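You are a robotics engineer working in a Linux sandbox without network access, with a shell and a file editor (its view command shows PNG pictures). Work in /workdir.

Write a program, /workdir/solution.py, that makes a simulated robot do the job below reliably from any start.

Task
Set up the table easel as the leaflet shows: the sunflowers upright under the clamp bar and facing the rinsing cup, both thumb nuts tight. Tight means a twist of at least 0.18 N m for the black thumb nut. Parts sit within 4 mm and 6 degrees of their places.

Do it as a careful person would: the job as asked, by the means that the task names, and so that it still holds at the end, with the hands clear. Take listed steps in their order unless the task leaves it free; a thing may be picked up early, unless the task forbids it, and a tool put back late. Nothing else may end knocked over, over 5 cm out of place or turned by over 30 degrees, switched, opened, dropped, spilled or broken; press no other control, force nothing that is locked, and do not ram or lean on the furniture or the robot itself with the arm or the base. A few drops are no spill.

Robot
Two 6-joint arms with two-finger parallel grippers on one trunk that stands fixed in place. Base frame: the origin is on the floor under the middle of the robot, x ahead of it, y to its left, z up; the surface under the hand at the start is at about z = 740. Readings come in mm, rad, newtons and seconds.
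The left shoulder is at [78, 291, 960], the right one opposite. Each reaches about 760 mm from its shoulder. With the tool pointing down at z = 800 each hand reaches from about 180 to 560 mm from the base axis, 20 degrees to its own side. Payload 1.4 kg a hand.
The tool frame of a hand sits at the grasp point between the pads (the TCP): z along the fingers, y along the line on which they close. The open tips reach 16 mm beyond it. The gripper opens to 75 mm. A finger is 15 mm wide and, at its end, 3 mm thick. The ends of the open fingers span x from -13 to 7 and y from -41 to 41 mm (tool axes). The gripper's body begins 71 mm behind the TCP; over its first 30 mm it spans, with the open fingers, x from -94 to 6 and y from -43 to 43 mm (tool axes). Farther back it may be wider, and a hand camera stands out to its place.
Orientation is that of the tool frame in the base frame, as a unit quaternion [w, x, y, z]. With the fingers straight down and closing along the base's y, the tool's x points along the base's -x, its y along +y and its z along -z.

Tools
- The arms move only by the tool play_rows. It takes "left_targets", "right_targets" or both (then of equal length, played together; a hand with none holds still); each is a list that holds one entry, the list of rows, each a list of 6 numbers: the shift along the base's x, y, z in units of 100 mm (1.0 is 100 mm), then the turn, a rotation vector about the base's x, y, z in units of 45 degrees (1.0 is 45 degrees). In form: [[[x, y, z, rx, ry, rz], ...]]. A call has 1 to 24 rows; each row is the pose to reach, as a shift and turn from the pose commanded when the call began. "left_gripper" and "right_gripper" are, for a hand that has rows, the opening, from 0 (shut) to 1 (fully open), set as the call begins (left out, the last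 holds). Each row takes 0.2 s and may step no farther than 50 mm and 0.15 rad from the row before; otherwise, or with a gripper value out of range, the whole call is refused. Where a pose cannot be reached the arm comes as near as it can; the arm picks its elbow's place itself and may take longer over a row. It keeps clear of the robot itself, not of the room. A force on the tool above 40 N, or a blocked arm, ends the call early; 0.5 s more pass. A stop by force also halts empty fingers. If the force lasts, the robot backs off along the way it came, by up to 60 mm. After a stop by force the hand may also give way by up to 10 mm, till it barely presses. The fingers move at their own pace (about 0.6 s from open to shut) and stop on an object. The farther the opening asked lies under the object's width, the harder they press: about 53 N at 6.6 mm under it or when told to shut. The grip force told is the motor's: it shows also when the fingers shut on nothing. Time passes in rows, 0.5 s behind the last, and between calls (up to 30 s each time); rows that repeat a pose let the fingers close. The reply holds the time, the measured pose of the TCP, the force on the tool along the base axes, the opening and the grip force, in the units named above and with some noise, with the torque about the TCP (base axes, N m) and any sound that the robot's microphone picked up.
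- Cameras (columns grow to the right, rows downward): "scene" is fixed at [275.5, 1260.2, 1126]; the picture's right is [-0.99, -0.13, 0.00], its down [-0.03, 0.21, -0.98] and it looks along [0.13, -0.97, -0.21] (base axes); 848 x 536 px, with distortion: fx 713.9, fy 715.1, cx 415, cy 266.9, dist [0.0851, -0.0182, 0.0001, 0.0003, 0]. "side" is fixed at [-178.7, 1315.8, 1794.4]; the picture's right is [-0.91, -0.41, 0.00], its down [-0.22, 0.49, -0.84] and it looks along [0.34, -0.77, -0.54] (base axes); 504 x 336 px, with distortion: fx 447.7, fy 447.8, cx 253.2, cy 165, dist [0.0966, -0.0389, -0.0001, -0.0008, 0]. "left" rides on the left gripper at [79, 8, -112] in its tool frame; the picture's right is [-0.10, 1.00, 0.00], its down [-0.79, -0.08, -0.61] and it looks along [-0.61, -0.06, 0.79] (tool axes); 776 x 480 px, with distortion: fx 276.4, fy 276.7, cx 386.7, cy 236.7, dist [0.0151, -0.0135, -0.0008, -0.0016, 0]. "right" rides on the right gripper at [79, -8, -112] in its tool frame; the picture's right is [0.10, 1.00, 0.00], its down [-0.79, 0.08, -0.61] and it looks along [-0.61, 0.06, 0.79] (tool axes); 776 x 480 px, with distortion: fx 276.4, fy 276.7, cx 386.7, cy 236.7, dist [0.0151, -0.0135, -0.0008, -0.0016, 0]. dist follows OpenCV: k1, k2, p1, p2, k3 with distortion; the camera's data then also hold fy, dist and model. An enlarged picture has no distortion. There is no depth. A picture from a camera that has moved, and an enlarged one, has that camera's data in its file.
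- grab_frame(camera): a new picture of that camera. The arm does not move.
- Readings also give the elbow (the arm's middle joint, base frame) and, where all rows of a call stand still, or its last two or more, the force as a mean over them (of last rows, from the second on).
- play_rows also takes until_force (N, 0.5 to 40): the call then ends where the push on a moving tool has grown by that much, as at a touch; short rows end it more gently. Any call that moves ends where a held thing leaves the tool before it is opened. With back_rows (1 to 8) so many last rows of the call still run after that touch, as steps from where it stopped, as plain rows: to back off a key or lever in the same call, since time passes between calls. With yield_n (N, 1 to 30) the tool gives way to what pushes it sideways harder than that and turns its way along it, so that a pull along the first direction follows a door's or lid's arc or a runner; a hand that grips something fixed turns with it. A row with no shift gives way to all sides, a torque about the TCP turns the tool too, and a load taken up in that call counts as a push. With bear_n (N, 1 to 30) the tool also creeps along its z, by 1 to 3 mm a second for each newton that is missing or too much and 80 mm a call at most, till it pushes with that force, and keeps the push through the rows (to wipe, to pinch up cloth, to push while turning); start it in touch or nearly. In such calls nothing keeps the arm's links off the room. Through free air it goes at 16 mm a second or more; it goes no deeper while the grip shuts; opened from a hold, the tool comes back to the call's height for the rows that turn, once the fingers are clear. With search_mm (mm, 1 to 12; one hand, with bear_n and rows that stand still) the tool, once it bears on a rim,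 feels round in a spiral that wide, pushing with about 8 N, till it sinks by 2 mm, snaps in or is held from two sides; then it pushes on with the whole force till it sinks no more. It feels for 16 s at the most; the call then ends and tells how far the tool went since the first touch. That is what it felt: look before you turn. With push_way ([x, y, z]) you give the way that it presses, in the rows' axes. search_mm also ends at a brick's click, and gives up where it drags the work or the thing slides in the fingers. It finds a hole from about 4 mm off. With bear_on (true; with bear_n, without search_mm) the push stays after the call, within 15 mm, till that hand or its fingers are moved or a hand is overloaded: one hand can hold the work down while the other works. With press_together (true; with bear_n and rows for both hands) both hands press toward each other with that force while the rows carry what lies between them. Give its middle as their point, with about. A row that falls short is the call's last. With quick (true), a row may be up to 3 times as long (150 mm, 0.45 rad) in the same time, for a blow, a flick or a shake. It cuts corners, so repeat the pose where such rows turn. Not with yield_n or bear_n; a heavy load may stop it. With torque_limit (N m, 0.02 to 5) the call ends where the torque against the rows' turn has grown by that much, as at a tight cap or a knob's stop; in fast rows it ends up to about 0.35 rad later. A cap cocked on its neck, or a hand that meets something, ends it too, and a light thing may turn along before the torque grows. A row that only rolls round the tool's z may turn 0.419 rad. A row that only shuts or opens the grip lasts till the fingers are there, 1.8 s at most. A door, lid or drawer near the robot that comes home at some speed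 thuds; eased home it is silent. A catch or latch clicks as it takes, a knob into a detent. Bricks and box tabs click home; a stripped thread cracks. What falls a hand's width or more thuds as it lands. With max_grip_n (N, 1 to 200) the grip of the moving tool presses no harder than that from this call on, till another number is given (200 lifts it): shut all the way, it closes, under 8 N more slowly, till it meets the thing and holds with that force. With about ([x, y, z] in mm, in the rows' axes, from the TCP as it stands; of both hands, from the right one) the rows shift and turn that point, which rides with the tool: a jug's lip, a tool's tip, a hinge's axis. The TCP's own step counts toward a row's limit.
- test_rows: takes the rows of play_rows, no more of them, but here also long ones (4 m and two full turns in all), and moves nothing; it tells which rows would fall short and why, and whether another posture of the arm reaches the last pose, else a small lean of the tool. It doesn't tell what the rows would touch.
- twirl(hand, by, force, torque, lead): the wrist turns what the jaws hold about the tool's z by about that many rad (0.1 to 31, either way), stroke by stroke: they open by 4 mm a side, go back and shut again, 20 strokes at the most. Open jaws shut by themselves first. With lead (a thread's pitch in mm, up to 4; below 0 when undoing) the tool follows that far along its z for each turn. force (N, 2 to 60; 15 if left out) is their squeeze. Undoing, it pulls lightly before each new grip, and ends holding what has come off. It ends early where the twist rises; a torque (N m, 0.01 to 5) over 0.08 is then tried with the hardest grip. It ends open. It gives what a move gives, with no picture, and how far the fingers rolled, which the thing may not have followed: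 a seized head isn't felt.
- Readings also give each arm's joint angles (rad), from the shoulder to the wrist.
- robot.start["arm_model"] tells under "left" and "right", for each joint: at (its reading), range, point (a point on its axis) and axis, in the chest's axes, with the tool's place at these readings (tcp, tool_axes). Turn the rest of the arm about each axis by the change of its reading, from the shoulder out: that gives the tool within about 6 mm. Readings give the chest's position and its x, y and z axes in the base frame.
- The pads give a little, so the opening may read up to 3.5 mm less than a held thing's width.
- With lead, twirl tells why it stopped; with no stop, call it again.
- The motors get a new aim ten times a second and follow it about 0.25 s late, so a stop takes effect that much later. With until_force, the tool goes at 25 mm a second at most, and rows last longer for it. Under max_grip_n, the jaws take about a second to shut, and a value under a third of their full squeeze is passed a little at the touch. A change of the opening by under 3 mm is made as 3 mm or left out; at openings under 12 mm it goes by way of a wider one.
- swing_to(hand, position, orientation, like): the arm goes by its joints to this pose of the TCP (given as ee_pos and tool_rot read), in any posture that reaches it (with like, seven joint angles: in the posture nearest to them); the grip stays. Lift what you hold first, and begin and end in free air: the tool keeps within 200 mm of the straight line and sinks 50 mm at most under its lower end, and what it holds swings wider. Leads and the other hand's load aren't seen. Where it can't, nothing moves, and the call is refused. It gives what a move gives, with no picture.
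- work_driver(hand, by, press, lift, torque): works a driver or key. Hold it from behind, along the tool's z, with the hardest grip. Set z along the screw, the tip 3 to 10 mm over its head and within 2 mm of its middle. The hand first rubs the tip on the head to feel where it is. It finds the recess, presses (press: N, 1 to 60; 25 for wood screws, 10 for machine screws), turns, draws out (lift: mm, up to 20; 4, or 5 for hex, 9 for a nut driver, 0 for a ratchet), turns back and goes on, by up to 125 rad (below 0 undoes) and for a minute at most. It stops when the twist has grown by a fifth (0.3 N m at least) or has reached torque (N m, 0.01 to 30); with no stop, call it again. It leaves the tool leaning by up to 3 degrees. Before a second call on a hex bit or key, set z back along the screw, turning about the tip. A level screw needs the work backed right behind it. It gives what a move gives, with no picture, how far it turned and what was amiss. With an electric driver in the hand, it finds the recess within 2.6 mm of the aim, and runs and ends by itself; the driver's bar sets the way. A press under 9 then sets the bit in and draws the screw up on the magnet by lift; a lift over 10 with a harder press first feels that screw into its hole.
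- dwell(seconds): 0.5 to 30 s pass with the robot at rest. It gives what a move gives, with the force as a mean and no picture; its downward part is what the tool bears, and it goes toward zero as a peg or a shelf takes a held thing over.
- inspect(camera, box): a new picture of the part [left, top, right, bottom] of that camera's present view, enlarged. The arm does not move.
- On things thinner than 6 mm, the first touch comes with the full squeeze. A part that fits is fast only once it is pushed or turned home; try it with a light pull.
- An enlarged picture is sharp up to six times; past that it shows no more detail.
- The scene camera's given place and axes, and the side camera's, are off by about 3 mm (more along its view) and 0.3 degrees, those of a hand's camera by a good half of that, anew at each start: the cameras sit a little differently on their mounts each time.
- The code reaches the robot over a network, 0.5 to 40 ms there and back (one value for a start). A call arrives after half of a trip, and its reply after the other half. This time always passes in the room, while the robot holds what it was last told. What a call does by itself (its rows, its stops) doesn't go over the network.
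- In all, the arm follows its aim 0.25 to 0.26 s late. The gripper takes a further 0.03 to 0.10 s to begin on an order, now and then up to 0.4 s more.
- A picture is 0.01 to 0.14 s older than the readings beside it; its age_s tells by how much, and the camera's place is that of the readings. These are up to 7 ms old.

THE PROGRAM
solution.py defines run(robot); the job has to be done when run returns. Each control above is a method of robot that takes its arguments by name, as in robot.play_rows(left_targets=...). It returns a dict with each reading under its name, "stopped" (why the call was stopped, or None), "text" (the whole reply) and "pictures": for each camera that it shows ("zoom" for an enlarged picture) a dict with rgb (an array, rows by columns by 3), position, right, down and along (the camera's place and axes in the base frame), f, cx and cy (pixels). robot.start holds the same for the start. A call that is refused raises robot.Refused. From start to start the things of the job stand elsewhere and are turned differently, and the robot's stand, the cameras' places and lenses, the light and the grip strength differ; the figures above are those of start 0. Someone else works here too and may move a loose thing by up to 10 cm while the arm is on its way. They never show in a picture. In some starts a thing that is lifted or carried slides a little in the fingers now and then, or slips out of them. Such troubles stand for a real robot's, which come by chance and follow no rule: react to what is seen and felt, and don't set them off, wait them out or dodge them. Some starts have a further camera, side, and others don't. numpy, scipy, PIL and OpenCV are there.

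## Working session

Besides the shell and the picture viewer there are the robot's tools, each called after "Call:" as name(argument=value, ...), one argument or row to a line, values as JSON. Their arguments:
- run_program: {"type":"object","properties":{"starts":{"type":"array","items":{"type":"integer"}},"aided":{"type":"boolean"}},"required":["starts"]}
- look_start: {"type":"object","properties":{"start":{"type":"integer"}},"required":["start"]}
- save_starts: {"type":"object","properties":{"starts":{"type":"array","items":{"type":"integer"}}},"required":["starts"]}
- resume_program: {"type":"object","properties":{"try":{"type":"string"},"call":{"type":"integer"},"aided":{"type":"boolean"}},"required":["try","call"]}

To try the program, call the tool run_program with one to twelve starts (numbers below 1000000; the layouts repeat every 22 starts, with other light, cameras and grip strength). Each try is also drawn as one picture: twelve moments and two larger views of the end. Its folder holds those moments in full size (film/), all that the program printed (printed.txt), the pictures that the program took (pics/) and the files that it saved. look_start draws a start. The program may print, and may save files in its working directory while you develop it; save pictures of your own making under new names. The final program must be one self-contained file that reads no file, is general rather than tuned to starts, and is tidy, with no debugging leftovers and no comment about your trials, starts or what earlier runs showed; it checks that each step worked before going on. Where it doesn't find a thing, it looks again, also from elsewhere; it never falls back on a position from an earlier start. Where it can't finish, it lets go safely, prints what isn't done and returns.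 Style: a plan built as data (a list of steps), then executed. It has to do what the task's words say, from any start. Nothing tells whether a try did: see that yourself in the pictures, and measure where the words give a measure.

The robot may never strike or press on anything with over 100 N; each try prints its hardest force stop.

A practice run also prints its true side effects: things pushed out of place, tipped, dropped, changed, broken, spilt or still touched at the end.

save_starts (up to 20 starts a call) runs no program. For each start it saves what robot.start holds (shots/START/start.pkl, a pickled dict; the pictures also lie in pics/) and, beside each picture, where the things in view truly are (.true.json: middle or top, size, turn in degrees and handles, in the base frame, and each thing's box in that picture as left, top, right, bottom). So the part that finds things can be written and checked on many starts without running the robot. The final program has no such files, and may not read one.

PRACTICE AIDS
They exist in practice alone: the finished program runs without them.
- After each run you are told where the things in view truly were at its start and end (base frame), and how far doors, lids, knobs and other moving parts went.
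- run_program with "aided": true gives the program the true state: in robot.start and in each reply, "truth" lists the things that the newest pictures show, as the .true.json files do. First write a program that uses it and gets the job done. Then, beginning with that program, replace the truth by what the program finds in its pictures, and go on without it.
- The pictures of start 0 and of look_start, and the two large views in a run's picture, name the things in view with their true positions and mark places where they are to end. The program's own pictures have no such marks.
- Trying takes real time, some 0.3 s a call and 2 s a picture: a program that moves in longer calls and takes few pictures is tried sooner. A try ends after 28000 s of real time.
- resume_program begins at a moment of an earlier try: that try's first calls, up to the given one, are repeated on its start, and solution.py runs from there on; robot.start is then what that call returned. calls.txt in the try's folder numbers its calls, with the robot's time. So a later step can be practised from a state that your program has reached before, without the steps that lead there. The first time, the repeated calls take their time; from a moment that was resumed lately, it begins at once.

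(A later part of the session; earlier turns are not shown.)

```bash
cd /workdir && wc -l src/*.py exp/*.py && cat src/l_job.py
```

```text
   160 src/a_geom.py
   205 src/b_shapes.py
   183 src/c_view.py
   282 src/d_world.py
   128 src/e_space.py
   147 src/f_rig.py
    77 src/g_grasps.py
   298 src/h_plan.py
    99 src/h_site.py
   151 src/i_sight.py
   238 src/i_tfind.py
   388 src/j_hands.py
    99 src/k_nuts.py
   184 src/l_job.py
    24 exp/aid.py
    68 exp/calib1.py
    70 exp/dev.py
    32 exp/dims.py
    81 exp/log.py
    18 exp/watchdog.py
    37 exp/x1.py
    16 exp/x2.py
    30 exp/x3.py
    18 exp/x4.py
    38 exp/x5.py
    20 exp/x6.py
    41 exp/y1.py
    51 exp/y2.py
  3183 total
# ---------------------------------------------------------------- the job

Step = namedtuple("Step", "text action part")
ATTEMPTS = 6
LOOKOUTS = [{hand: inverse(hand, pose((x, y * s, z), tool_axes(heading * s, lean))) for hand, s in SIDE.items()}
            for x, y, z, heading, lean in ((330, 280, 1080, -0.15, 0.6), (300, 440, 1080, 0.2, 0.55), (420, 200, 1100, -0.3, 0.5))]


class Job:
    def __init__(self, robot):
        self.world = World(robot.start)
        self.rig, self.planner = Rig(robot, self.world), Planner(self.world)
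        self.eyes, self.finder = Eyes(self.rig), Finder(self.rig)
        self.hands = Hands(self.rig, self.eyes, self.planner)
        self.wrench, self.foot = Wrench(self.hands), self.hands.foot

    # Finding

    def look_from(self, postures, fallen):
        """Take each free hand to the first of its postures that it has a way to, and look."""
        for hand, some in postures.items():
            for q in () if self.world.held(hand) else some:
                space = self.hands.space(hand)
                way = space.clearance(q[None])[0] > CRUISE and space.route(self.world.q[hand], q, 120)
                if way:
                    self.hands.go(hand, way)
                    break
        self.finder.scan(list(SIDE) + self.eyes.fixed, fallen)

    def locate(self, parts):
        """Find those of the parts whose place is not known, looking from ever more places."""
        for round_ in range(len(LOOKOUTS) + 3):
            for part in parts:
                if not part.sure and part.parent is self.foot and self.foot.sure:
                    self.hands.trace(part)
            missing = [part for part in parts if not part.sure]
            if not missing:
                return
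            postures = {hand: [q] for hand, q in LOOKOUTS[round_ - 1].items()} if 0 < round_ <= len(LOOKOUTS) else {}
            if round_ > len(LOOKOUTS) and missing[0].last is not None:
                target = np.r_[missing[0].last[:2], TABLE]
                postures = {hand: self.eyes.viewpoints(hand, target, (330,), (45, 70))[round_ % 2::2][::3] for hand in SIDE}
            self.look_from(postures, fallen=round_ > 1 or missing[0].rest is not None and not missing[0].known)
        missing = [part.kind for part in parts if not part.sure]
        if missing:
            raise Setback("cannot find the " + ", ".join(missing))

    # Steps

    def survey(self, _):
        self.look_from({}, False)
        self.look_from({hand: [q] for hand, q in LOOKOUTS[0].items()}, False)
        self.locate([self.foot] + [self.world.parts[name] for name in SEATS])
        self.planner.rim = np.vstack([apply(self.world.place(part), part.shape.corners) for part in self.world.present()])

    def site(self, part):
        """Move the foot if the steps from this part on are easier with it elsewhere; tells whether it did."""
        names = list(SEATS)[list(SEATS).index(part.name):]
        self.locate([self.foot] + [self.world.parts[name] for name in names])
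        move = Siting(self.planner).best(self.world.place(self.foot), names)[1]
        if move:
            self.hands.move_foot(*move)
        return bool(move)

    def fetch(self, part):
        """Get a part in hand, by a hold with which it can go on to its place; returns the hand."""
        hands, planner = self.hands, self.planner
        for _ in range(6):
            self.locate([self.foot, part])
            for hand in SIDE:
                if self.world.held(hand) is part:
                    return hand
                if self.world.held(hand):
                    self.set_aside(hand)
            if part.parent is self.foot:
                move = planner.regrip(part, hands.seat(part), planner.scene(part))
            else:
                move = planner.transfer(part, self.world.place(self.foot), planner.scene(part))
            if isinstance(move, Hold):
                hands.grasp(part, move)
            elif isinstance(move, Haul):
                hands.haul(part, move)
            elif isinstance(move, Carry):
                hands.pick(move.part, move.hold)
                if move.spot is not None:
                    hands.put_down(move.hold.hand, move.spot)
            elif not self.site(part):
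                break
        raise Setback(f"found no way to take the {part.kind} to its place")

    def fit(self, part):
        hands = self.hands
        self.locate([self.foot, part])
        if part.parent is self.foot and hands.height(part) < 3.0:
            return hands.inspect(part, self.eyes.fixed + list(SIDE))
        hand = self.fetch(part)
        if not hands.engaged(part):
            hands.bring(hand)
        hands.insert(hand)
        hands.release(hand, self.foot)
        hands.inspect(part, ["scene", OTHER[hand], hand])

    def screw(self, part):
        self.locate([self.foot, part])
        if part.parent is not self.foot:
            hand = self.fetch(part)
            if not self.hands.engaged(part):
                self.hands.bring(hand)
            self.wrench.start(hand)
        self.wrench.tighten(part)

    def finish(self, _):
        self.locate([self.foot])
        for hand in SIDE:
            self.hands.park(hand)
        self.hands.disturb(1.0)
        self.hands.confirm([self.foot], self.eyes.fixed)

    # When something goes wrong

    def set_aside(self, hand):
        self.hands.put_down(hand, self.planner.aside(self.hands.grips[hand], self.world.held(hand)))

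    def recover(self, attempt):
        """Leave the arms free for another try; every other time a held part is put down, to be taken anew."""
        hands, world = self.hands, self.world
        for hand in SIDE:
            part = world.held(hand)
            if part is self.foot:
                spot = flat_pose(*world.place(part)[:2, 3], yaw_of(world.place(part)))
                hands.touch_down(hand, spot)
                hands.let_stand(hand, spot)
            elif part and hands.caught(part):
                hands.release(hand, self.foot).sure = False
            elif part:
                if hands.engaged(part):
                    hands.lift_out(hand)
                if attempt % 2 and (part.kind != "canvas" or attempt == ATTEMPTS - 1):
                    self.set_aside(hand)
            elif hands.space(hand).clearance(world.q[hand][None])[0] < 12:
                if self.rig.reply[hand + "_grasp_force"] > 3.0:
                    hands.open(hand, world.opening[hand])
                hands.withdraw(hand)

    def carry_out(self, step):
        """Do a step, trying again after each setback, with ever more varied grasps; tells whether it is done."""
        for attempt in range(ATTEMPTS):
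            self.planner.whim = 0.8 * max(attempt - 1, 0)
            try:
                step.action(self, self.world.parts.get(step.part))
                return True
            except Setback as setback:
                print(f"{step.text}: {setback}")
            for _ in range(2):
                try:
                    self.recover(attempt)
                    break
                except Setback as setback:
                    print(f"making ready again: {setback}")
        return False


PLAN = [Step("find the parts", Job.survey, None),
        Step("stand the foot within reach", Job.site, "post1"),
        Step("put the first upright into the foot", Job.fit, "post1"),
        Step("put the second upright into the foot", Job.fit, "post2"),
        Step("stand the easel within reach", Job.site, "ledge"),
        Step("slide the ledge down the uprights", Job.fit, "ledge"),
        Step("stand the canvas in the ledge", Job.fit, "canvas"),
        Step("slide the clamp bar onto the canvas", Job.fit, "clamp"),
        Step("put the head bar on the studs", Job.fit, "head"),
        Step("tighten the first thumb nut", Job.screw, "nut1"),
        Step("tighten the second thumb nut", Job.screw, "nut2"),
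        Step("set the rinsing cup in its recess", Job.fit, "cup"),
        Step("take the hands clear", Job.finish, None)]


def run(robot):
    job = Job(robot)
    for done, step in enumerate(PLAN):
        if not job.carry_out(step):
            print("Not done: " + "; ".join(step.text for step in PLAN[done:]))
            return
    print("The easel is set up.")
```

```bash
cd /workdir && cat src/j_hands.py
```

```text
# ---------------------------------------------------------------- handling the parts

GRIP, HAUL_PRESS = dict(cup=18.0, canvas=30.0, nut=30.0), 5.0
PARKED = {hand: inverse(hand, pose((205, 500 * s, 975), tool_axes(0.95 * s, 0.25))) for hand, s in SIDE.items()}


class Hands:
    def __init__(self, rig, eyes, planner):
        self.rig, self.eyes, self.planner, self.world = rig, eyes, planner, rig.world
        self.foot, self.grips = self.world.parts["foot"], {}

    def space(self, hand, opening=0.0):
        world = self.world
        load = [part for part in world.present() if world.carrier(part) == hand]
        return Space(world, hand, max(opening, world.opening[hand]),
                     load=[(part.shape, inv(world.tool(hand)) @ world.place(part)) for part in load])

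    def check(self, hand, stopped):
        """Raise if the held part is gone or the move was cut short."""
        part = self.world.held(hand)
        if part and self.world.opening[hand] < self.grips[hand].width - 6:
            self.rig.grip(hand, self.grips[hand].width + 0.7 * GAPE)
            self.lose(part)
            raise Setback(f"the {part.kind} slipped out of the fingers")
        if stopped:
            raise Setback(f"the {hand} arm stopped: {stopped}")

    def lose(self, part):
        """A part is not where it was thought to be: it has fallen along its way down, or lies somewhere else."""
        world, T = self.world, self.world.place(part)
        part.last, part.fitted = T[:3, 3], False
        if part is self.foot:
            world.put(part, None, flat_pose(*T[:2, 3], yaw_of(T)), doubt((5, 5, 0.05), (0.02, 0.02, 3)))
        elif isinstance(part.parent, str) and self.engaged(part, 25.0):
            world.attach(part, self.foot)
        elif part.parent is not None:
            part.parent = part.local = None
        part.sure = False

    def confirm(self, parts, cameras, points=None):
        missing = self.eyes.watch(parts, cameras, points)
        for part in missing:
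            if part.parent is None:
                self.lose(part)
        if missing:
            raise Setback(f"the {missing[0].kind} is not where it was expected")

    # Through free air

    def travel(self, hand, q, opening=None, then=()):
        """Go to a posture; the other arm first gets out of its way, and of the postures that follow."""
        space = self.space(hand, opening or 0.0)
        way = space.route(self.world.q[hand], q) if space.gap_to_other(np.array([q, *then])).min() > 25 else None
        if way is None:
            self.park(OTHER[hand])
            way = self.space(hand, opening or 0.0).route(self.world.q[hand], q, 4000)
        self.go(hand, way, opening)

    def go(self, hand, way, opening=None):
        if way is None:
            raise Setback(f"the {hand} arm has no free way")
        for q in way[1:]:
            self.check(hand, self.rig.follow(hand, [q], 0.7 if self.world.held(hand) else 1.0, opening=opening))

    def park(self, hand):
        if not np.allclose(self.world.q[hand], PARKED[hand], atol=0.1):
            self.go(hand, self.space(hand).route(self.world.q[hand], PARKED[hand], 4000))

    def slide(self, hand, *targets, **options):
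        self.check(hand, self.rig.slide(hand, *targets, **options))

    # Taking and letting go

    def pads(self, hand):
        return self.world.tool(hand) @ pose(PAD)

    def grasp(self, part, hold):
        """Go to a part, looking at it on the way, and shut the fingers on it."""
        world, hand, before = self.world, hold.hand, self.world.place(part)

        def aim(distance):
            T = world.place(part)
            if np.linalg.norm(apply(T, part.shape.corners) - apply(before, part.shape.corners), axis=1).max() > 18:
                raise Setback(f"the {part.kind} has moved")
            return backoff(rocked(T, T @ hold.tool, hold.tilt)[0], distance)

        opening = min(hold.width + (GAPE + 40 * abs(hold.tilt) if part.parent is None else 0.7 * GAPE), 75.0)
        self.travel(hand, world.joints(hand, aim(55.0)), opening, then=[world.joints(hand, aim(0.0))])
        self.confirm([part], [hand, "scene"])
        self.slide(hand, aim(20.0))
        self.confirm([part], [hand], around(apply(aim(0.0), PAD), 90))
        self.slide(hand, aim(10.0), aim(1.5), pace=0.3)
        self.rig.settle(hand, aim(0.0), apply(aim(0.0), PAD), 1.2, 1.2, 3)
        if hold.tilt:
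            T = world.place(part)
            self.rig.bear(hand, [between(aim(0.0), rocked(T, T @ hold.tool, hold.tilt)[1], s) for s in np.linspace(0.1, 1, 10)],
                          T[:3, 3], np.zeros(3), opening=0.0, max_grip_n=6.0)
            part.local = turned(T, T[:3, 0] * hold.tilt, T[:3, 3])
            world.loosen(part, doubt(3.0, 4.0))
        self.shut(part, hold)

    def squeeze(self, hand, width, force):
        """Shut the fingers; tells whether they came to rest on something of this width."""
        for _ in range(4):
            self.rig.grip(hand, 0.0, max_grip_n=force)
            excess = self.world.opening[hand] - width
            if excess < 0.7 and self.rig.reply[hand + "_grasp_force"] > 0.6 * min(force, 40.0):
                break
        return -5.0 < excess < 2.5

    def shut(self, part, hold, force=None):
        world, hand = self.world, hold.hand
        if not self.squeeze(hand, hold.width, force or GRIP.get(part.kind, 200.0)):
            self.rig.grip(hand, min(hold.width + GAPE, 75.0))
            self.withdraw(hand)
            raise Setback(f"the fingers did not get hold of the {part.kind}")
        self.grips[hand], part.fitted = hold, False
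        part.rest = part.local if part.parent is None else part.rest
        world.attach(part, hand)
        world.loosen(part, doubt((0.7, 2.0, 0.7), (1.5, 1.0, 1.5)), self.pads(hand))
        world.assume(part, hand, inv(hold.tool), self.pads(hand), doubt((30, 0.3, 30), (0.4, 30, 0.3)))

    def review(self, hand, cameras, size, points=None, others=()):
        """Look how the held part sits; it may have slid between the pads by about `size` mm or degrees."""
        part = self.world.held(hand)
        self.world.loosen(part, doubt((size, 0.05, size), (0.1, size, 0.1)), self.pads(hand))
        self.confirm([part, *others], cameras, points)

    def pick(self, part, hold):
        self.grasp(part, hold)
        up = self.world.place(part)[:3, 2] if hold.tilt else EZ
        T = self.world.tool(hold.hand)
        self.slide(hold.hand, shifted(T, 18 * up), shifted(T, 18 * up + (LIFT - 18) * EZ), pace=0.3)
        self.review(hold.hand, [hold.hand, "scene"], 2.0)

    def open(self, hand, width):
        """Ease the push and open the fingers a little wider than the thing between them."""
        T = self.world.tool(hand)
        self.rig.bear(hand, [T], T[:3, 3], np.zeros(3))
        self.rig.grip(hand, min(width + 0.7 * GAPE, 75.0))

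    def release(self, hand, parent):
        """Let go of the held part and draw back."""
        world, part = self.world, self.world.held(hand)
        self.open(hand, self.grips[hand].width)
        world.attach(part, parent)
        world.loosen(part, doubt(1.0, 1.0))
        self.withdraw(hand)
        return part

    def withdraw(self, hand):
        T = self.world.tool(hand)
        ways = [backoff(T, 55.0), shifted(T, -55 * T[:3, 2]), shifted(T, 55 * EZ), backoff(T, 28.0), shifted(T, -28 * T[:3, 2])]
        q = self.world.joints(hand, np.array([[between(T, B, s) for s in (0.15, 0.3, 0.6, 1.0)] for B in ways]))
        gaps = self.space(hand).clearance(q.reshape(-1, 6)).reshape(len(ways), -1)
        scores = np.minimum(gaps.min(1), 4.0) + 0.1 * np.minimum(gaps[:, -1], 20.0) + 100 * np.minimum(slack(q).min(1), 0.0)
        self.slide(hand, ways[np.argmax(scores - 0.1 * np.arange(len(ways)))], pace=0.35)

    def orient(self, hand, scores):
        """Give the held part the one of its equivalent frames that scores best where it is going."""
        part, hold = self.world.held(hand), self.grips[hand]
        if scores[hold.index].max() == NONE:
            raise Setback(f"the {part.kind} cannot be taken to its place as it is held")
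        tool = GRASPS[part.kind].poses[hold.index, scores[hold.index].argmax()]
        self.world.relabel(part, hold.tool @ inv(tool))
        self.grips[hand] = hold._replace(tool=tool)

    def put_down(self, hand, spot):
        """Set the held part on the table."""
        world, part = self.world, self.world.held(hand)
        only = (np.arange(len(GRASPS[part.kind].worth)) == self.grips[hand].index)[:, None]
        self.orient(hand, self.planner.holds(hand, part, spot, self.planner.scene(), among=only))
        self.travel(hand, world.joints(hand, shifted(spot, LIFT * EZ) @ inv(part.local)), then=[world.joints(hand, spot @ inv(part.local))])
        self.review(hand, [hand, "scene"], 3.0)
        self.slide(hand, shifted(spot, 7 * EZ) @ inv(part.local), pace=0.4)
        self.rig.settle(hand, shifted(spot, 5 * EZ) @ inv(part.local), spot[:3, 3], 1.5, 0.8, 2)
        self.touch_down(hand, spot)
        self.let_stand(hand, spot)

    def touch_down(self, hand, spot):
        part = self.world.held(hand)
        for _ in range(10):
            height = self.world.place(part)[2, 3] - spot[2, 3]
            self.check(hand, self.rig.bear(hand, [shifted(spot, (height - k) * EZ) @ inv(part.local) for k in (1.5, 3.0)],
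                                           spot[:3, 3], -1.0 * EZ * (height < 2)))
            now = self.world.place(part)[2, 3] - spot[2, 3]
            if now < -4 or now < 1.5 and height - now < 1.0:
                break

    def let_stand(self, hand, spot):
        """Let go of a part that stands on the table as `spot` does, and look where it is."""
        world, part = self.world, self.release(hand, None)
        T, middle = world.place(part), pose(apply(world.place(part), part.shape.middle))
        level = turned(spot, rotvec(T[:3, :3] @ spot[:3, :3].T) * EZ, spot[:3, 3])
        level[:2, 3] += (middle[:3, 3] - apply(level, part.shape.middle))[:2]
        world.put(part, None, level, np.zeros(6))
        world.loosen(part, doubt((3, 3, 0.05), (0.02, 0.02, 2)), middle)
        self.confirm([part], [hand, "scene"])

    def haul(self, part, haul):
        """Press a fingertip on a part and drag it over the table."""
        world, hand, before = self.world, haul.hand, self.world.place(part)
        self.travel(hand, world.joints(hand, shifted(haul.tools[0], LIFT * EZ)), 0.0, then=world.joints(hand, haul.tools))
        self.confirm([part], [hand, "scene"])
        tip = min(apply(haul.tools[0], FINGERTIPS), key=lambda corner: corner[2])
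        shift = apply(world.place(part) @ inv(before), tip) - tip
        if np.linalg.norm(shift) > 18:
            raise Setback(f"the {part.kind} has moved")
        tools = shifted(haul.tools, shift)
        self.slide(hand, shifted(tools[0], 4 * EZ), pace=0.3)
        self.rig.settle(hand, shifted(tools[0], 3 * EZ), tip + shift, 2.0, 2.0, 2)
        stopped = (self.rig.bear(hand, tools[[0]], tip, -1.5 * EZ) or self.rig.bear(hand, tools[[0, 0]], tip, -HAUL_PRESS * EZ)
                   or self.rig.bear(hand, tools, tip, HAUL_PRESS * (0.3 * unit(tools[-1, :3, 3] - tools[0, :3, 3]) - EZ)))
        self.rig.bear(hand, [world.tool(hand)], tip, np.zeros(3))
        world.put(part, None, haul.end, doubt(20.0, 10.0))
        self.lose(part)
        self.slide(hand, shifted(world.tool(hand), LIFT * EZ), pace=0.35, opening=GAPE)
        self.check(hand, stopped)

    def move_foot(self, hold, way):
        world, hand = self.world, hold.hand
        self.travel(hand, world.joints(hand, backoff(way[0] @ hold.tool, 55.0)), then=world.joints(hand, way @ hold.tool))
        self.grasp(self.foot, hold)
        lifted = way[1, 2, 3] > TABLE + 1
        targets = [shifted(T, (2.0 if k < len(way) - 2 or not lifted else 8.0) * EZ) @ inv(self.foot.local) for k, T in enumerate(way[1:])]
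        self.slide(hand, *targets, pace=0.35)
        if lifted:
            self.review(hand, [hand, "scene"], 3.0)
        self.touch_down(hand, way[-1])
        self.let_stand(hand, way[-1])

    # Fitting a part

    def seat(self, part, height=0.0):
        """The pose that a part should have at a height above its place, going by what it rests on."""
        world, seat, site = self.world, SEATS[part.name], self.world.place(self.foot)
        T = site @ shifted(seat.pose, height * EZ)
        if seat.bases == ("foot",):
            return T
        moves = [world.place(world.parts[name]) @ inv(site @ SEATS[name].pose) for name in seat.bases]
        if len(moves) == 1:
            return moves[0] @ T
        a, b = (apply(move @ T, x * EX) for move, x in zip(moves, (-POST_X, POST_X)))
        return pose((a + b) / 2, rot(EZ * np.cross(T[:3, 0], unit(b - a))[2]) @ T[:3, :3])

    def height(self, part):
        return (inv(self.seat(part)) @ self.world.place(part))[2, 3]

    def misfit(self, part, height=None):
        """How far (mm) and how askew (degrees) a part is from the line to its place, or from one height on it."""
        D = inv(self.seat(part, self.height(part) if height is None else height)) @ self.world.place(part)
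        turn = math.acos(min(D[2, 2], 1.0)) if part.kind in ("nut", "cup") else np.linalg.norm(rotvec(D[:3, :3]))
        return np.linalg.norm(D[:3, 3]), turn / DEG

    def engaged(self, part, above=0.0):
        """Whether a part is in line with its place and below the first opening on its way, or so far above it."""
        if part is self.foot:
            return False
        shift, turn = self.misfit(part)
        return shift < 9 and turn < 12 and -8 < self.height(part) < SEATS[part.name].mouths[0][0] + above

    def caught(self, part):
        """Whether a part is so far down its way that it would stay in it when let go of."""
        if not self.engaged(part):
            return False
        mouth = min(mouth for mouth, play in SEATS[part.name].mouths if play)
        return self.height(part) < mouth - (0.7 if part.kind == "nut" else min(mouth / 3, 8.0))

    def aim(self, part, height, sideways=(0, 0), yaw=0.0):
        return self.seat(part, height) @ pose((*sideways, 0), rot(EZ * yaw)) @ inv(part.local)

    def focus(self, part, height):
        """Points around the spot where a part meets what it goes on."""
        half = np.clip(part.shape.hi[0] + 25, 50, 110)
        return apply(self.seat(part, height), [(x, y, z) for x in (-half, half) for y in (-40, 40) for z in (-55, 60)])

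    def bases(self, part):
        return [self.world.parts[name] for name in SEATS[part.name].bases]

    def disturb(self, size):
        """Allow that the easel has been pushed about by so many millimetres."""
        self.world.loosen(self.foot, doubt((size, size, 0.05), (0.05 * size, 0.05 * size, size / 2)))
        self.world.sway(0.15 * min(size, 2.0))

    def examine(self, hand, part, size):
        """Look from all sides how the held part stands to its place; either may have moved by about `size`."""
        self.disturb(size)
        self.review(hand, self.eyes.fixed[:1] + [OTHER[hand], hand] + self.eyes.fixed[1:], size,
                    self.focus(part, self.height(part)), [self.foot])

    def bring(self, hand):
        """Carry the held part over its place, with the other hand's camera set to watch."""
        world, part = self.world, self.world.held(hand)
        self.orient(hand, self.planner.seat_scores(hand, part, world.place(self.foot), self.planner.scene()))
        top = SEATS[part.name].mouths[0][0]
        down = world.joints(hand, np.array([self.aim(part, top + HOVER), self.aim(part, top / 2), self.aim(part, 0.0)]))
        if slack(down).min() < 0:
            raise Setback(f"the {part.kind} cannot be taken to its place as it is held")
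        higher = [q for q in world.joints(hand, np.array([self.aim(part, top + h) for h in (32, 24)])) if slack(q) > 0.02]
        self.travel(hand, (higher + [down[0]])[0], then=down)
        self.station(OTHER[hand], part, down)
        self.examine(hand, part, 3.0)

    def station(self, hand, part, keep_clear):
        points = self.focus(part, SEATS[part.name].mouths[0][0] - 10)
        for q in self.eyes.best_viewpoints(hand, points, part, self.bases(part), keep_clear):
            way = self.space(hand).route(self.world.q[hand], q)
            if way:
                return self.go(hand, way)

    def align(self, hand, part, mouth, play):
        """Stop just above an opening and set the part over it."""
        if self.height(part) > mouth + 7:
            self.slide(hand, self.aim(part, mouth + 7), pace=0.3)
        self.examine(hand, part, 0.7)
        self.rig.settle(hand, self.aim(part, mouth + 3.5), self.seat(part, mouth + 3.5)[:3, 3], play * 1.3, 0.5, 4)
        self.check(hand, None)

    def sink(self, hand, part, end, step):
        """Lower the part to a height, working it round where it catches; tells whether it got there."""
        stalls, lowest = 0, self.height(part)
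        for _ in range(20 + int(lowest - end) // 3):
            height = self.height(part)
            if height < end + 0.7 or stalls and end == 0 and lowest < 2.5:
                return True
            if stalls == 7:
                break
            goal = lowest - (2.5 if stalls else np.clip(lowest - end, 2.5, step))
            if stalls:
                angles, radius = np.arange(8) * math.pi / 4 * (-1) ** stalls, min(1.2 + 0.6 * stalls, 3.2)
                poses = [self.aim(part, goal, (radius * math.cos(a), radius * math.sin(a)), 0.4 * radius * DEG * math.sin(1.5 * a))
                         for a in angles]
            else:
                poses = [self.aim(part, h) for h in np.linspace(height, goal, 3)[1:-1]]
            self.check(hand, self.rig.bear(hand, poses + [self.aim(part, goal)], self.seat(part, height)[:3, 3], -min(stalls, 4) * EZ))
            stalls = stalls + 1 if lowest - self.height(part) < max(0.3 * (lowest - goal), 1.2 * bool(stalls)) else 0
            lowest = min(lowest, self.height(part))
            if stalls in (2, 4, 6):
                self.examine(hand, part, 1.5)
                lowest = self.height(part)
        return False

    def insert(self, hand):
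        part = self.world.held(hand)
        for mouth, play in SEATS[part.name].mouths:
            if self.height(part) > mouth - 4:
                if play:
                    self.align(hand, part, mouth, play)
                if not (self.sink(hand, part, mouth + 3, 10.0) and self.sink(hand, part, max(mouth - 5, 0), 2.5)):
                    raise Setback(f"the {part.kind} does not go in")
        if not self.sink(hand, part, 0, 10.0):
            raise Setback(f"the {part.kind} does not go all the way down")
        self.check(hand, self.rig.bear(hand, [self.aim(part, self.height(part) - 2)] * 2, self.seat(part)[:3, 3], -4.0 * EZ))

    def lift_out(self, hand):
        part = self.world.held(hand)
        top = SEATS[part.name].mouths[0][0] + HOVER
        self.slide(hand, *[self.aim(part, h) for h in np.linspace(self.height(part), top, 4)[1:]], pace=0.25)

    def suppose(self, part, height):
        """Take a part to be on its way down at about this height, with the play that it has there."""
        self.world.put(part, self.foot, inv(self.world.place(self.foot)) @ self.seat(part, height), np.zeros(6))
        play = doubt((3.0, 0.6, 2.0), (2.0, 0.5, 0.5)) if part.kind == "canvas" else doubt((0.6, 0.6, 2.0), 0.9)
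        self.world.loosen(part, play, self.seat(part, height + min(part.shape.middle[2], 20.0)))

    def inspect(self, part, cameras):
        """Look whether a part that has been let go of sits in its place."""
        self.suppose(part, 0.0)
        self.disturb(1.5)
        if self.eyes.watch([self.foot, part], cameras, self.focus(part, 0.0)):
            part.sure = False
            raise Setback(f"the {part.kind} does not show in its place")
        shift, turn = self.misfit(part, min(self.height(part), 0.0))
        part.fitted = shift < 3.0 and turn < 4.0
        if not part.fitted:
            raise Setback(f"the {part.kind} sits {shift:.0f} mm and {turn:.0f} degrees off its place")

    def trace(self, part):
        """Look along a part's way down for where it has come to rest."""
        top = SEATS[part.name].mouths[0][0]
        self.disturb(3.0)
        self.confirm([self.foot], self.eyes.fixed + list(SIDE), np.vstack([self.focus(part, 0.0), self.focus(part, top)]))
        heights, backing = np.linspace(0, top, int(top / 7) + 2), []
        for height in heights:
            self.suppose(part, height)
            backing.append(sum(self.eyes.backing(part)) * (1.0 if height else 1.05))
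        self.suppose(part, heights[np.argmax(backing)])
        part.sure = self.eyes.accept(part)
```

```bash
cd /workdir && cat src/h_plan.py
```

```text
# ---------------------------------------------------------------- choosing grasps and places

Hold = namedtuple("Hold", "hand index tool width tilt score")
Carry = namedtuple("Carry", "part hold spot score")
Haul = namedtuple("Haul", "hand tools end score")
LIFT, HOVER, GAPE, NONE = 40.0, 14.0, 20.0, -np.inf
NOTCH, FIRST_STROKE, GOOD_STROKE = 15 * DEG, 4, 7
HAUL_COST, FINGERTIPS = 4.0, np.array([(x, y, 16.0) for x in (-9, 7) for y in (-3.5, 3.5)])


def relay_cost(part):
    """How bad it is to put a part down on its way; the canvas would have to stand on its narrow edge."""
    return 9.0 if part.kind == "canvas" else 2.2


def best_of(*moves):
    return max(filter(None, moves), key=lambda move: move.score, default=None)


def tilts(part):
    return np.array((0, 7, -7, 13, -13, 19, -19, 25, -25) if part.kind == "canvas" else (0,)) * DEG


def backoff(T, distance):
    """Tool poses drawn back from a grasp, along the fingers and upward."""
    B, closing = T.copy(), T[..., :3, 1]
    B[..., :3, 3] += distance * unit(0.6 * (EZ - closing * closing[..., 2:]) - T[..., :3, 2])
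    return B


def ease(room):
    """A score for a posture's distance from the arm's limits."""
    return np.where(room > 0.025, np.log(np.clip(room / 0.3, 0.02, 1.0)), NONE)


def roominess(gaps):
    return np.where(gaps > 1.5, 0.6 * np.log(np.clip(gaps / 5.5, 0.02, 1.0)), NONE)


def over_stroke(scores, notches):
    """For each turn of a round grasp: the worst score on a clockwise stroke of so many notches from there."""
    return np.min([np.roll(scores, k, axis=-1) for k in range(notches + 1)], axis=0)


def rocked(T, tools, tilt):
    """Grasps that meet a standing part at a slant, and the same once the part has been tipped to suit them."""
    pads, R = apply(tools.reshape(-1, 4, 4), PAD[None])[:, 0], rot(T[:3, 0] * tilt)
    first = pose(R=R) @ tools.reshape(-1, 4, 4)
    first[:, :3, 3] += pads - pads @ R.T
    return first.reshape(tools.shape), turned(np.eye(4), T[:3, 0] * tilt, T[:3, 3]) @ tools


def dragged(T, tip, pivot, step, count):
    """The poses of a part that is dragged by one point, step by step, while it swings about another."""
    poses, pivot = [T], apply(inv(T), pivot)
    for k in range(count):
        before, after = (apply(poses[-1], pivot) - tip - j * step for j in (k, k + 1))
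        poses.append(turned(shifted(poses[-1], step), np.cross(unit(before), unit(after))[2] * EZ, tip + (k + 1) * step))
    return np.array(poses)


def varied(poses, scores, count):
    """Up to so many poses on the table, the best first, leaving out those much like an earlier one."""
    scores = scores.copy()
    for _ in range(count):
        if scores.max(initial=NONE) == NONE:
            return
        T = poses[scores.argmax()]
        yield T
        scores[(np.abs(poses[:, :2, 3] - T[:2, 3]).max(1) < 35) & ((poses[:, :3, :3] * T[:3, :3]).sum((1, 2)) > 2.85)] = NONE


class FloorPlan:
    """The table from above: for each point, how far it is from the nearest thing and from the known rim."""

    CELL, CORNER, SIZE = 4.0, np.array([100.0, -800.0]), (400, 230)

    def __init__(self, scene, rim):
        free, table = np.ones(self.SIZE, np.uint8), np.zeros(self.SIZE, np.uint8)
        for part, T in scene.items():
            for solid in part.shape.solids:
                cv2.fillConvexPoly(free, cv2.convexHull(self.cells(apply(T, solid.corners))), 0)
        cv2.fillConvexPoly(table, cv2.convexHull(self.cells(rim)), 1)
        self.free = cv2.distanceTransform(free, cv2.DIST_L2, 5) * self.CELL
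        self.outside = cv2.distanceTransform(1 - table, cv2.DIST_L2, 5) * self.CELL

    def cells(self, P):
        return np.clip(np.rint((P[..., :2] - self.CORNER) / self.CELL), 0, np.array(self.SIZE[::-1]) - 1).astype(np.int32)

    def room(self, shape, poses, overhang=0.0):
        """The gap around a part for an array of poses; negative where it may not be on the table."""
        i, j = np.moveaxis(self.cells(apply(poses, shape.skin[::1 + len(shape.skin) // 400])), -1, 0)
        return np.where(self.outside[j, i].max(1) > overhang, -1.0, self.free[j, i].min(1))


class Planner:
    def __init__(self, world):
        self.world, self.rim, self.whim = world, None, 0.0
        self.fits = {name: self.fitting_grasps(name) for name in SEATS}

    def scene(self, *without):
        """The poses of all that stands on the table, but for these parts and what sits on them."""
        world = self.world
        return {part: world.place(part) for part in world.present()
                if not world.carrier(part) and part not in without and part.parent not in without}

    def assembled(self, site, name):
        """The easel at a site, as it stands before the named part goes on."""
        parts, names = self.world.parts, list(SEATS)
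        return {parts["foot"]: site, **{parts[n]: site @ SEATS[n].pose for n in names[:names.index(name)]}}

    def fitting_grasps(self, name):
        """Which grasps leave the hand clear of the easel as the part goes on."""
        part, seat, site = self.world.parts[name], SEATS[name], flat_pose(0, 0, 0)
        grasps, scene = GRASPS[part.kind], self.assembled(site, name)
        gaps = np.zeros(grasps.poses.shape[:2])
        for width in np.unique(grasps.widths):
            tools = (site @ seat.pose @ grasps.poses[grasps.widths == width]).reshape(-1, 4, 4)
            space = Space(self.world, "left", width + GAPE / 2, scene=scene, alone=True, trunk=False)
            gaps[grasps.widths == width] = space.hand_clearance(tools).reshape(-1, gaps.shape[1])
        return gaps > 1.5

    def holds(self, hand, part, T, scene, rise=LIFT, among=True, tilt=0.0, gape=GAPE):
        """Scores [grasp, symmetry] for taking hold of a part at T and raising it, or for the reverse."""
        grasps = GRASPS[part.kind]
        tools, gripped = rocked(T, T @ grasps.poses, tilt)
        stages = [tools, backoff(tools, 25.0), backoff(tools, 55.0), shifted(gripped, rise / 2 * EZ), shifted(gripped, rise * EZ)]
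        q = self.world.joints(hand, np.array(stages))
        scores = np.where(among, ease(slack(q).min(0)), NONE)
        for width in np.unique(grasps.widths):
            gaps = np.full(scores.shape, 40.0)
            around = Space(self.world, hand, min(width + gape, 75.0), scene={**scene, part: T}, alone=True)
            lifting = Space(self.world, hand, width, scene=scene, alone=True)
            for postures, space in zip(q, [around] * 3 + [lifting] * 2):
                left = (scores > NONE) & (gaps > 1.5) & (grasps.widths == width)[:, None]
                if left.any():
                    gaps[left] = np.minimum(gaps[left], space.clearance(postures[left]))
            scores = scores + roominess(gaps)
        return scores - DICE.uniform(0.0, self.whim, (len(scores), 1))

    def seat_scores(self, hand, part, site, scene):
        """Scores [grasp, symmetry] for putting the part in its place."""
        seat = SEATS[part.name]
        scores = self.holds(hand, part, site @ seat.pose, scene, seat.mouths[0][0] + HOVER, self.fits[part.name], gape=GAPE * 0.7)
        return (over_stroke(scores, FIRST_STROKE) if part.kind == "nut" else scores) + GRASPS[part.kind].worth[:, None]

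    def picks(self, hand, part, T, scene):
        """For each grasp, the best score for picking a part up by it."""
        return np.max([self.holds(hand, part, T, scene, tilt=tilt).max(1) - 6.4 * abs(tilt) for tilt in tilts(part)], axis=0)

    def best_hold(self, part, T, scene, uses):
        """The best way to pick a part up, given for each hand what each grasp is good for."""
        grasps, best = GRASPS[part.kind], None
        for tilt in tilts(part):
            for hand, use in uses.items():
                use = use - 6.4 * abs(tilt)
                if use.max() > (best.score if best else NONE):
                    scores = self.holds(hand, part, T, scene, among=(use > NONE)[:, None], tilt=tilt) + use[:, None]
                    g, k = np.unravel_index(scores.argmax(), scores.shape)
                    if scores[g, k] > (best.score if best else NONE):
                        best = Hold(hand, g, grasps.poses[g, k], grasps.widths[g], tilt, scores[g, k])
        return best

    def transfer(self, part, site, scene):
        """The first move in getting a part to its place, a Carry or a Haul; None if there is none."""
        T = self.world.place(part)
        uses = {hand: self.seat_scores(hand, part, site, scene).max(1) for hand in SIDE}
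        if max(use.max() for use in uses.values()) == NONE:
            return None
        return self.carry(part, T, scene, uses) or best_of(self.clearing(part, T, scene, uses), self.haul(part, T, scene, uses))

    def carry(self, part, T, scene, uses):
        """How to pick a part up, and where on the table to put it first (None: it goes straight to its place)."""
        hold = self.best_hold(part, T, scene, uses)
        straight = hold and Carry(part, hold, None, hold.score)
        if hold and hold.score > max(use.max() for use in uses.values()) - relay_cost(part):
            return straight
        return best_of(straight, next(self.relays(part, T, scene, uses), None))

    def clearing(self, part, T, scene, uses):
        """A Carry that takes one of the later parts out of this one's way."""
        names, parts = list(SEATS), self.world.parts
        for other in sorted((parts[name] for name in names[names.index(part.name) + 1:]), key=relay_cost):
            rest = {p: place for p, place in scene.items() if p is not other}
            if other in scene and np.linalg.norm((scene[other] - T)[:3, 3]) < 400 and self.carry(part, T, rest, uses):
                for move in self.relays(other, scene[other], {**rest, part: T}, dict.fromkeys(SIDE, GRASPS[other.kind].worth)):
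                    onward = self.carry(part, T, {**rest, other: move.spot}, uses)
                    if onward:
                        return move._replace(score=move.score + onward.score)
        return None

    def regrip(self, part, seat, scene):
        """A hold on a part that is on its way down to its seat, by which to take it there."""
        grasps, T = GRASPS[part.kind], self.world.place(part)
        scores = np.array([self.holds(hand, part, T, scene, 10.0, gape=0.7 * GAPE) + self.holds(hand, part, seat, scene, 10.0, gape=0.7 * GAPE)
                           for hand in SIDE]) + grasps.worth[:, None]
        h, g, k = np.unravel_index(scores.argmax(), scores.shape)
        return Hold(list(SIDE)[h], g, grasps.poses[g, k], grasps.widths[g], 0.0, scores.max()) if scores.max() > NONE else None

    def stroke(self, part, seat):
        """The hold from which a nut is turned best, and how far (rad) it can be turned clockwise from there."""
        grasps, lengths = GRASPS["nut"], range(2, 14)
        scores = np.array([self.holds(hand, part, seat, self.scene(part), 1.0, gape=0.7 * GAPE) for hand in SIDE])
        runs = np.array([over_stroke(scores, notches) + 2.0 * math.log(notches) for notches in lengths]) + grasps.worth[:, None]
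        if runs.max() == NONE:
            raise Setback("neither hand can turn the nut")
        n, h, g, k = np.unravel_index(runs.argmax(), runs.shape)
        return Hold(list(SIDE)[h], g, grasps.poses[g, k], grasps.widths[g], 0.0, runs.max()), lengths[n] * NOTCH

    def aside(self, hold, part):
        """A free spot on the table where a held part can be put down as it lay."""
        scene, grasps = self.scene(), GRASPS[part.kind]
        spots, room = self.spots(part, part.rest, scene)
        room = room + ease(slack(self.world.joints(hold.hand, spots[:, None] @ grasps.poses[hold.index]))).max(1)
        only = (np.arange(len(grasps.worth)) == hold.index)[:, None]
        tried = [part.rest] if part.kind == "canvas" else [*spots[np.argsort(-room)[:20]], part.rest]
        return next((spot for spot in tried if self.holds(hold.hand, part, spot, scene, among=only).max() > NONE), part.rest)

    def spots(self, part, rest, scene):
        """Free poses on the table for a part that lies as in `rest`, and a score for the room around each."""
        turns = range(0, 360, 20) if len(SYMMETRY[part.kind]) < 24 else (0,)
        rest = levelled(rest)
        middle = apply(rest, part.shape.middle)[:2]
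        lowest = apply(rest, part.shape.corners)[:, 2].min()
        poses = np.array([flat_pose(x, y, a * DEG) for x in range(300, 600, 30) for y in range(-420, 421, 30) for a in turns])
        poses = poses @ shifted(rest, -np.r_[middle, lowest])
        room = FloorPlan(scene, self.rim).room(part.shape, poses, overhang=12.0)
        return poses[room > 18], np.log(np.minimum(room[room > 18] / 70, 1.0))

    def reach(self, part, poses, scores):
        """For an array of a part's poses: the best that the joints make of the grasps, given their scores for each hand."""
        grasps, legs = GRASPS[part.kind], [np.full(len(poses), NONE)]
        for hand, score in scores.items():
            for g in np.argsort(-score)[:min(16, (score > NONE).sum())]:
                legs.append(ease(slack(self.world.joints(hand, poses[:, None] @ grasps.poses[g]))).max(1) + score[g])
        return np.max(legs, axis=0)

    def lying(self, part, T):
        """For each grasp: 0 if the hand stays clear of the table in it, else NONE."""
        space = Space(self.world, "left", 50.0, scene={}, alone=True, trunk=False)
        return np.where(space.hand_clearance(T @ GRASPS[part.kind].poses[:, 0]) > 1.5, 0.0, NONE)

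    def relays(self, part, T, scene, uses):
        """Carries, the likeliest first, to spots on the table from which the part can go on to its place."""
        worth, lying = GRASPS[part.kind].worth, self.lying(part, T)
        picks = {hand: self.picks(hand, part, T, scene) + worth for hand in SIDE}
        spots, guess = self.spots(part, T, scene)
        guess += self.reach(part, spots, picks) + self.reach(part, spots, {hand: use + lying for hand, use in uses.items()})
        for spot in varied(spots, guess, 25):
            onward = self.best_hold(part, spot, scene, uses)
            first = onward and self.best_hold(part, T, scene, {
                hand: self.holds(hand, part, spot, scene, among=(picks[hand] > NONE)[:, None]).max(1) + worth for hand in SIDE})
            if first:
                yield Carry(part, first, spot, min(first.score, onward.score) - relay_cost(part))

    def haul(self, part, T, scene, uses):
        """How a fingertip can press on one end of a long part and drag it to where it can be picked up."""
        if part.kind in ("canvas", "nut", "cup"):
            return None
        shape, plan, options = part.shape, FloorPlan(scene, self.rim), []
        sizes, middle, top = shape.hi - shape.lo, apply(T, shape.middle), apply(T, shape.corners)[:, 2].max()
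        along, close = T[:3, sizes.argmax()] * sizes.max(), min(plan.room(shape, T[None], 99.0)[0], 8.0)
        for end in (along, -along):
            tip = np.r_[(middle + 0.35 * end)[:2], top]
            for step in turns_of(18)[:, :3, 0] * 10.0:
                way = dragged(T, tip, middle - 0.25 * end, step, 15)
                free = np.cumprod(plan.room(shape, way, overhang=15.0) >= close).sum() * (unit(end) @ unit(step) > -0.4)
                options += [(tip + np.outer(range(count), step), way[count - 1]) for count in (5, 8, 12, 16) if count <= free]
        if not options:
            return None
        ends, grasps = np.array([end for _, end in options]), GRASPS[part.kind]
        guess = np.log(np.clip(plan.room(shape, ends, 15.0) / 50, 0.05, 1.0)) - np.array([len(tips) for tips, _ in options]) / 20
        guess += np.max([ease(slack(self.world.joints(hand, ends[:, None] @ grasps.poses[self.lying(part, T) == 0, k]))).max(1)
                         for hand in SIDE for k in range(grasps.poses.shape[1])], axis=0)
        for k in np.argsort(-guess)[:min(40, (guess > NONE).sum())]:
            hand, tools = self.stroking(options[k][0], {**scene, part: T})
            onward = hand and self.carry(part, ends[k], scene, uses)
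            if onward:
                return Haul(hand, tools, ends[k], onward.score - HAUL_COST)
        return None

    def stroking(self, tips, scene):
        """The hand, and its poses, in which the shut fingers' lowest corner best goes through these points."""
        best = NONE, None, None
        for hand in SIDE:
            out, space = tips[0] - arm_base(hand), Space(self.world, hand, 0.0, scene=scene, alone=True)
            turns = np.array([pose(R=tool_axes(math.atan2(out[1], out[0]) + heading * DEG, lean * DEG) @ rot(EZ * roll * DEG))
                              for heading in (0, -30, 30) for lean in (10, 20, 30, 39, 47) for roll in (0, -45, 45, -90, 90)])
            corners = apply(turns, FINGERTIPS)
            turns[:, :3, 3] = -corners[np.arange(len(turns)), corners[..., 2].argmin(1)]
            tools = np.array([shifted(turns, tip) for tip in tips])
            q = self.world.joints(hand, np.concatenate([shifted(tools[::3], 5 * EZ), shifted(tools[[0, -1]], LIFT * EZ)]))
            scores = ease(slack(q).min(0)) - turns[:, 2, 2] - 0.2 * np.abs(q[0, :, 5])
            for k in np.argsort(-scores)[:min(20, (scores > best[0]).sum())]:
                if space.clearance(q[:, k]).min() > 4.0:
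                    best = scores[k], hand, tools[:, k]
                    break
        return best[1:]
```

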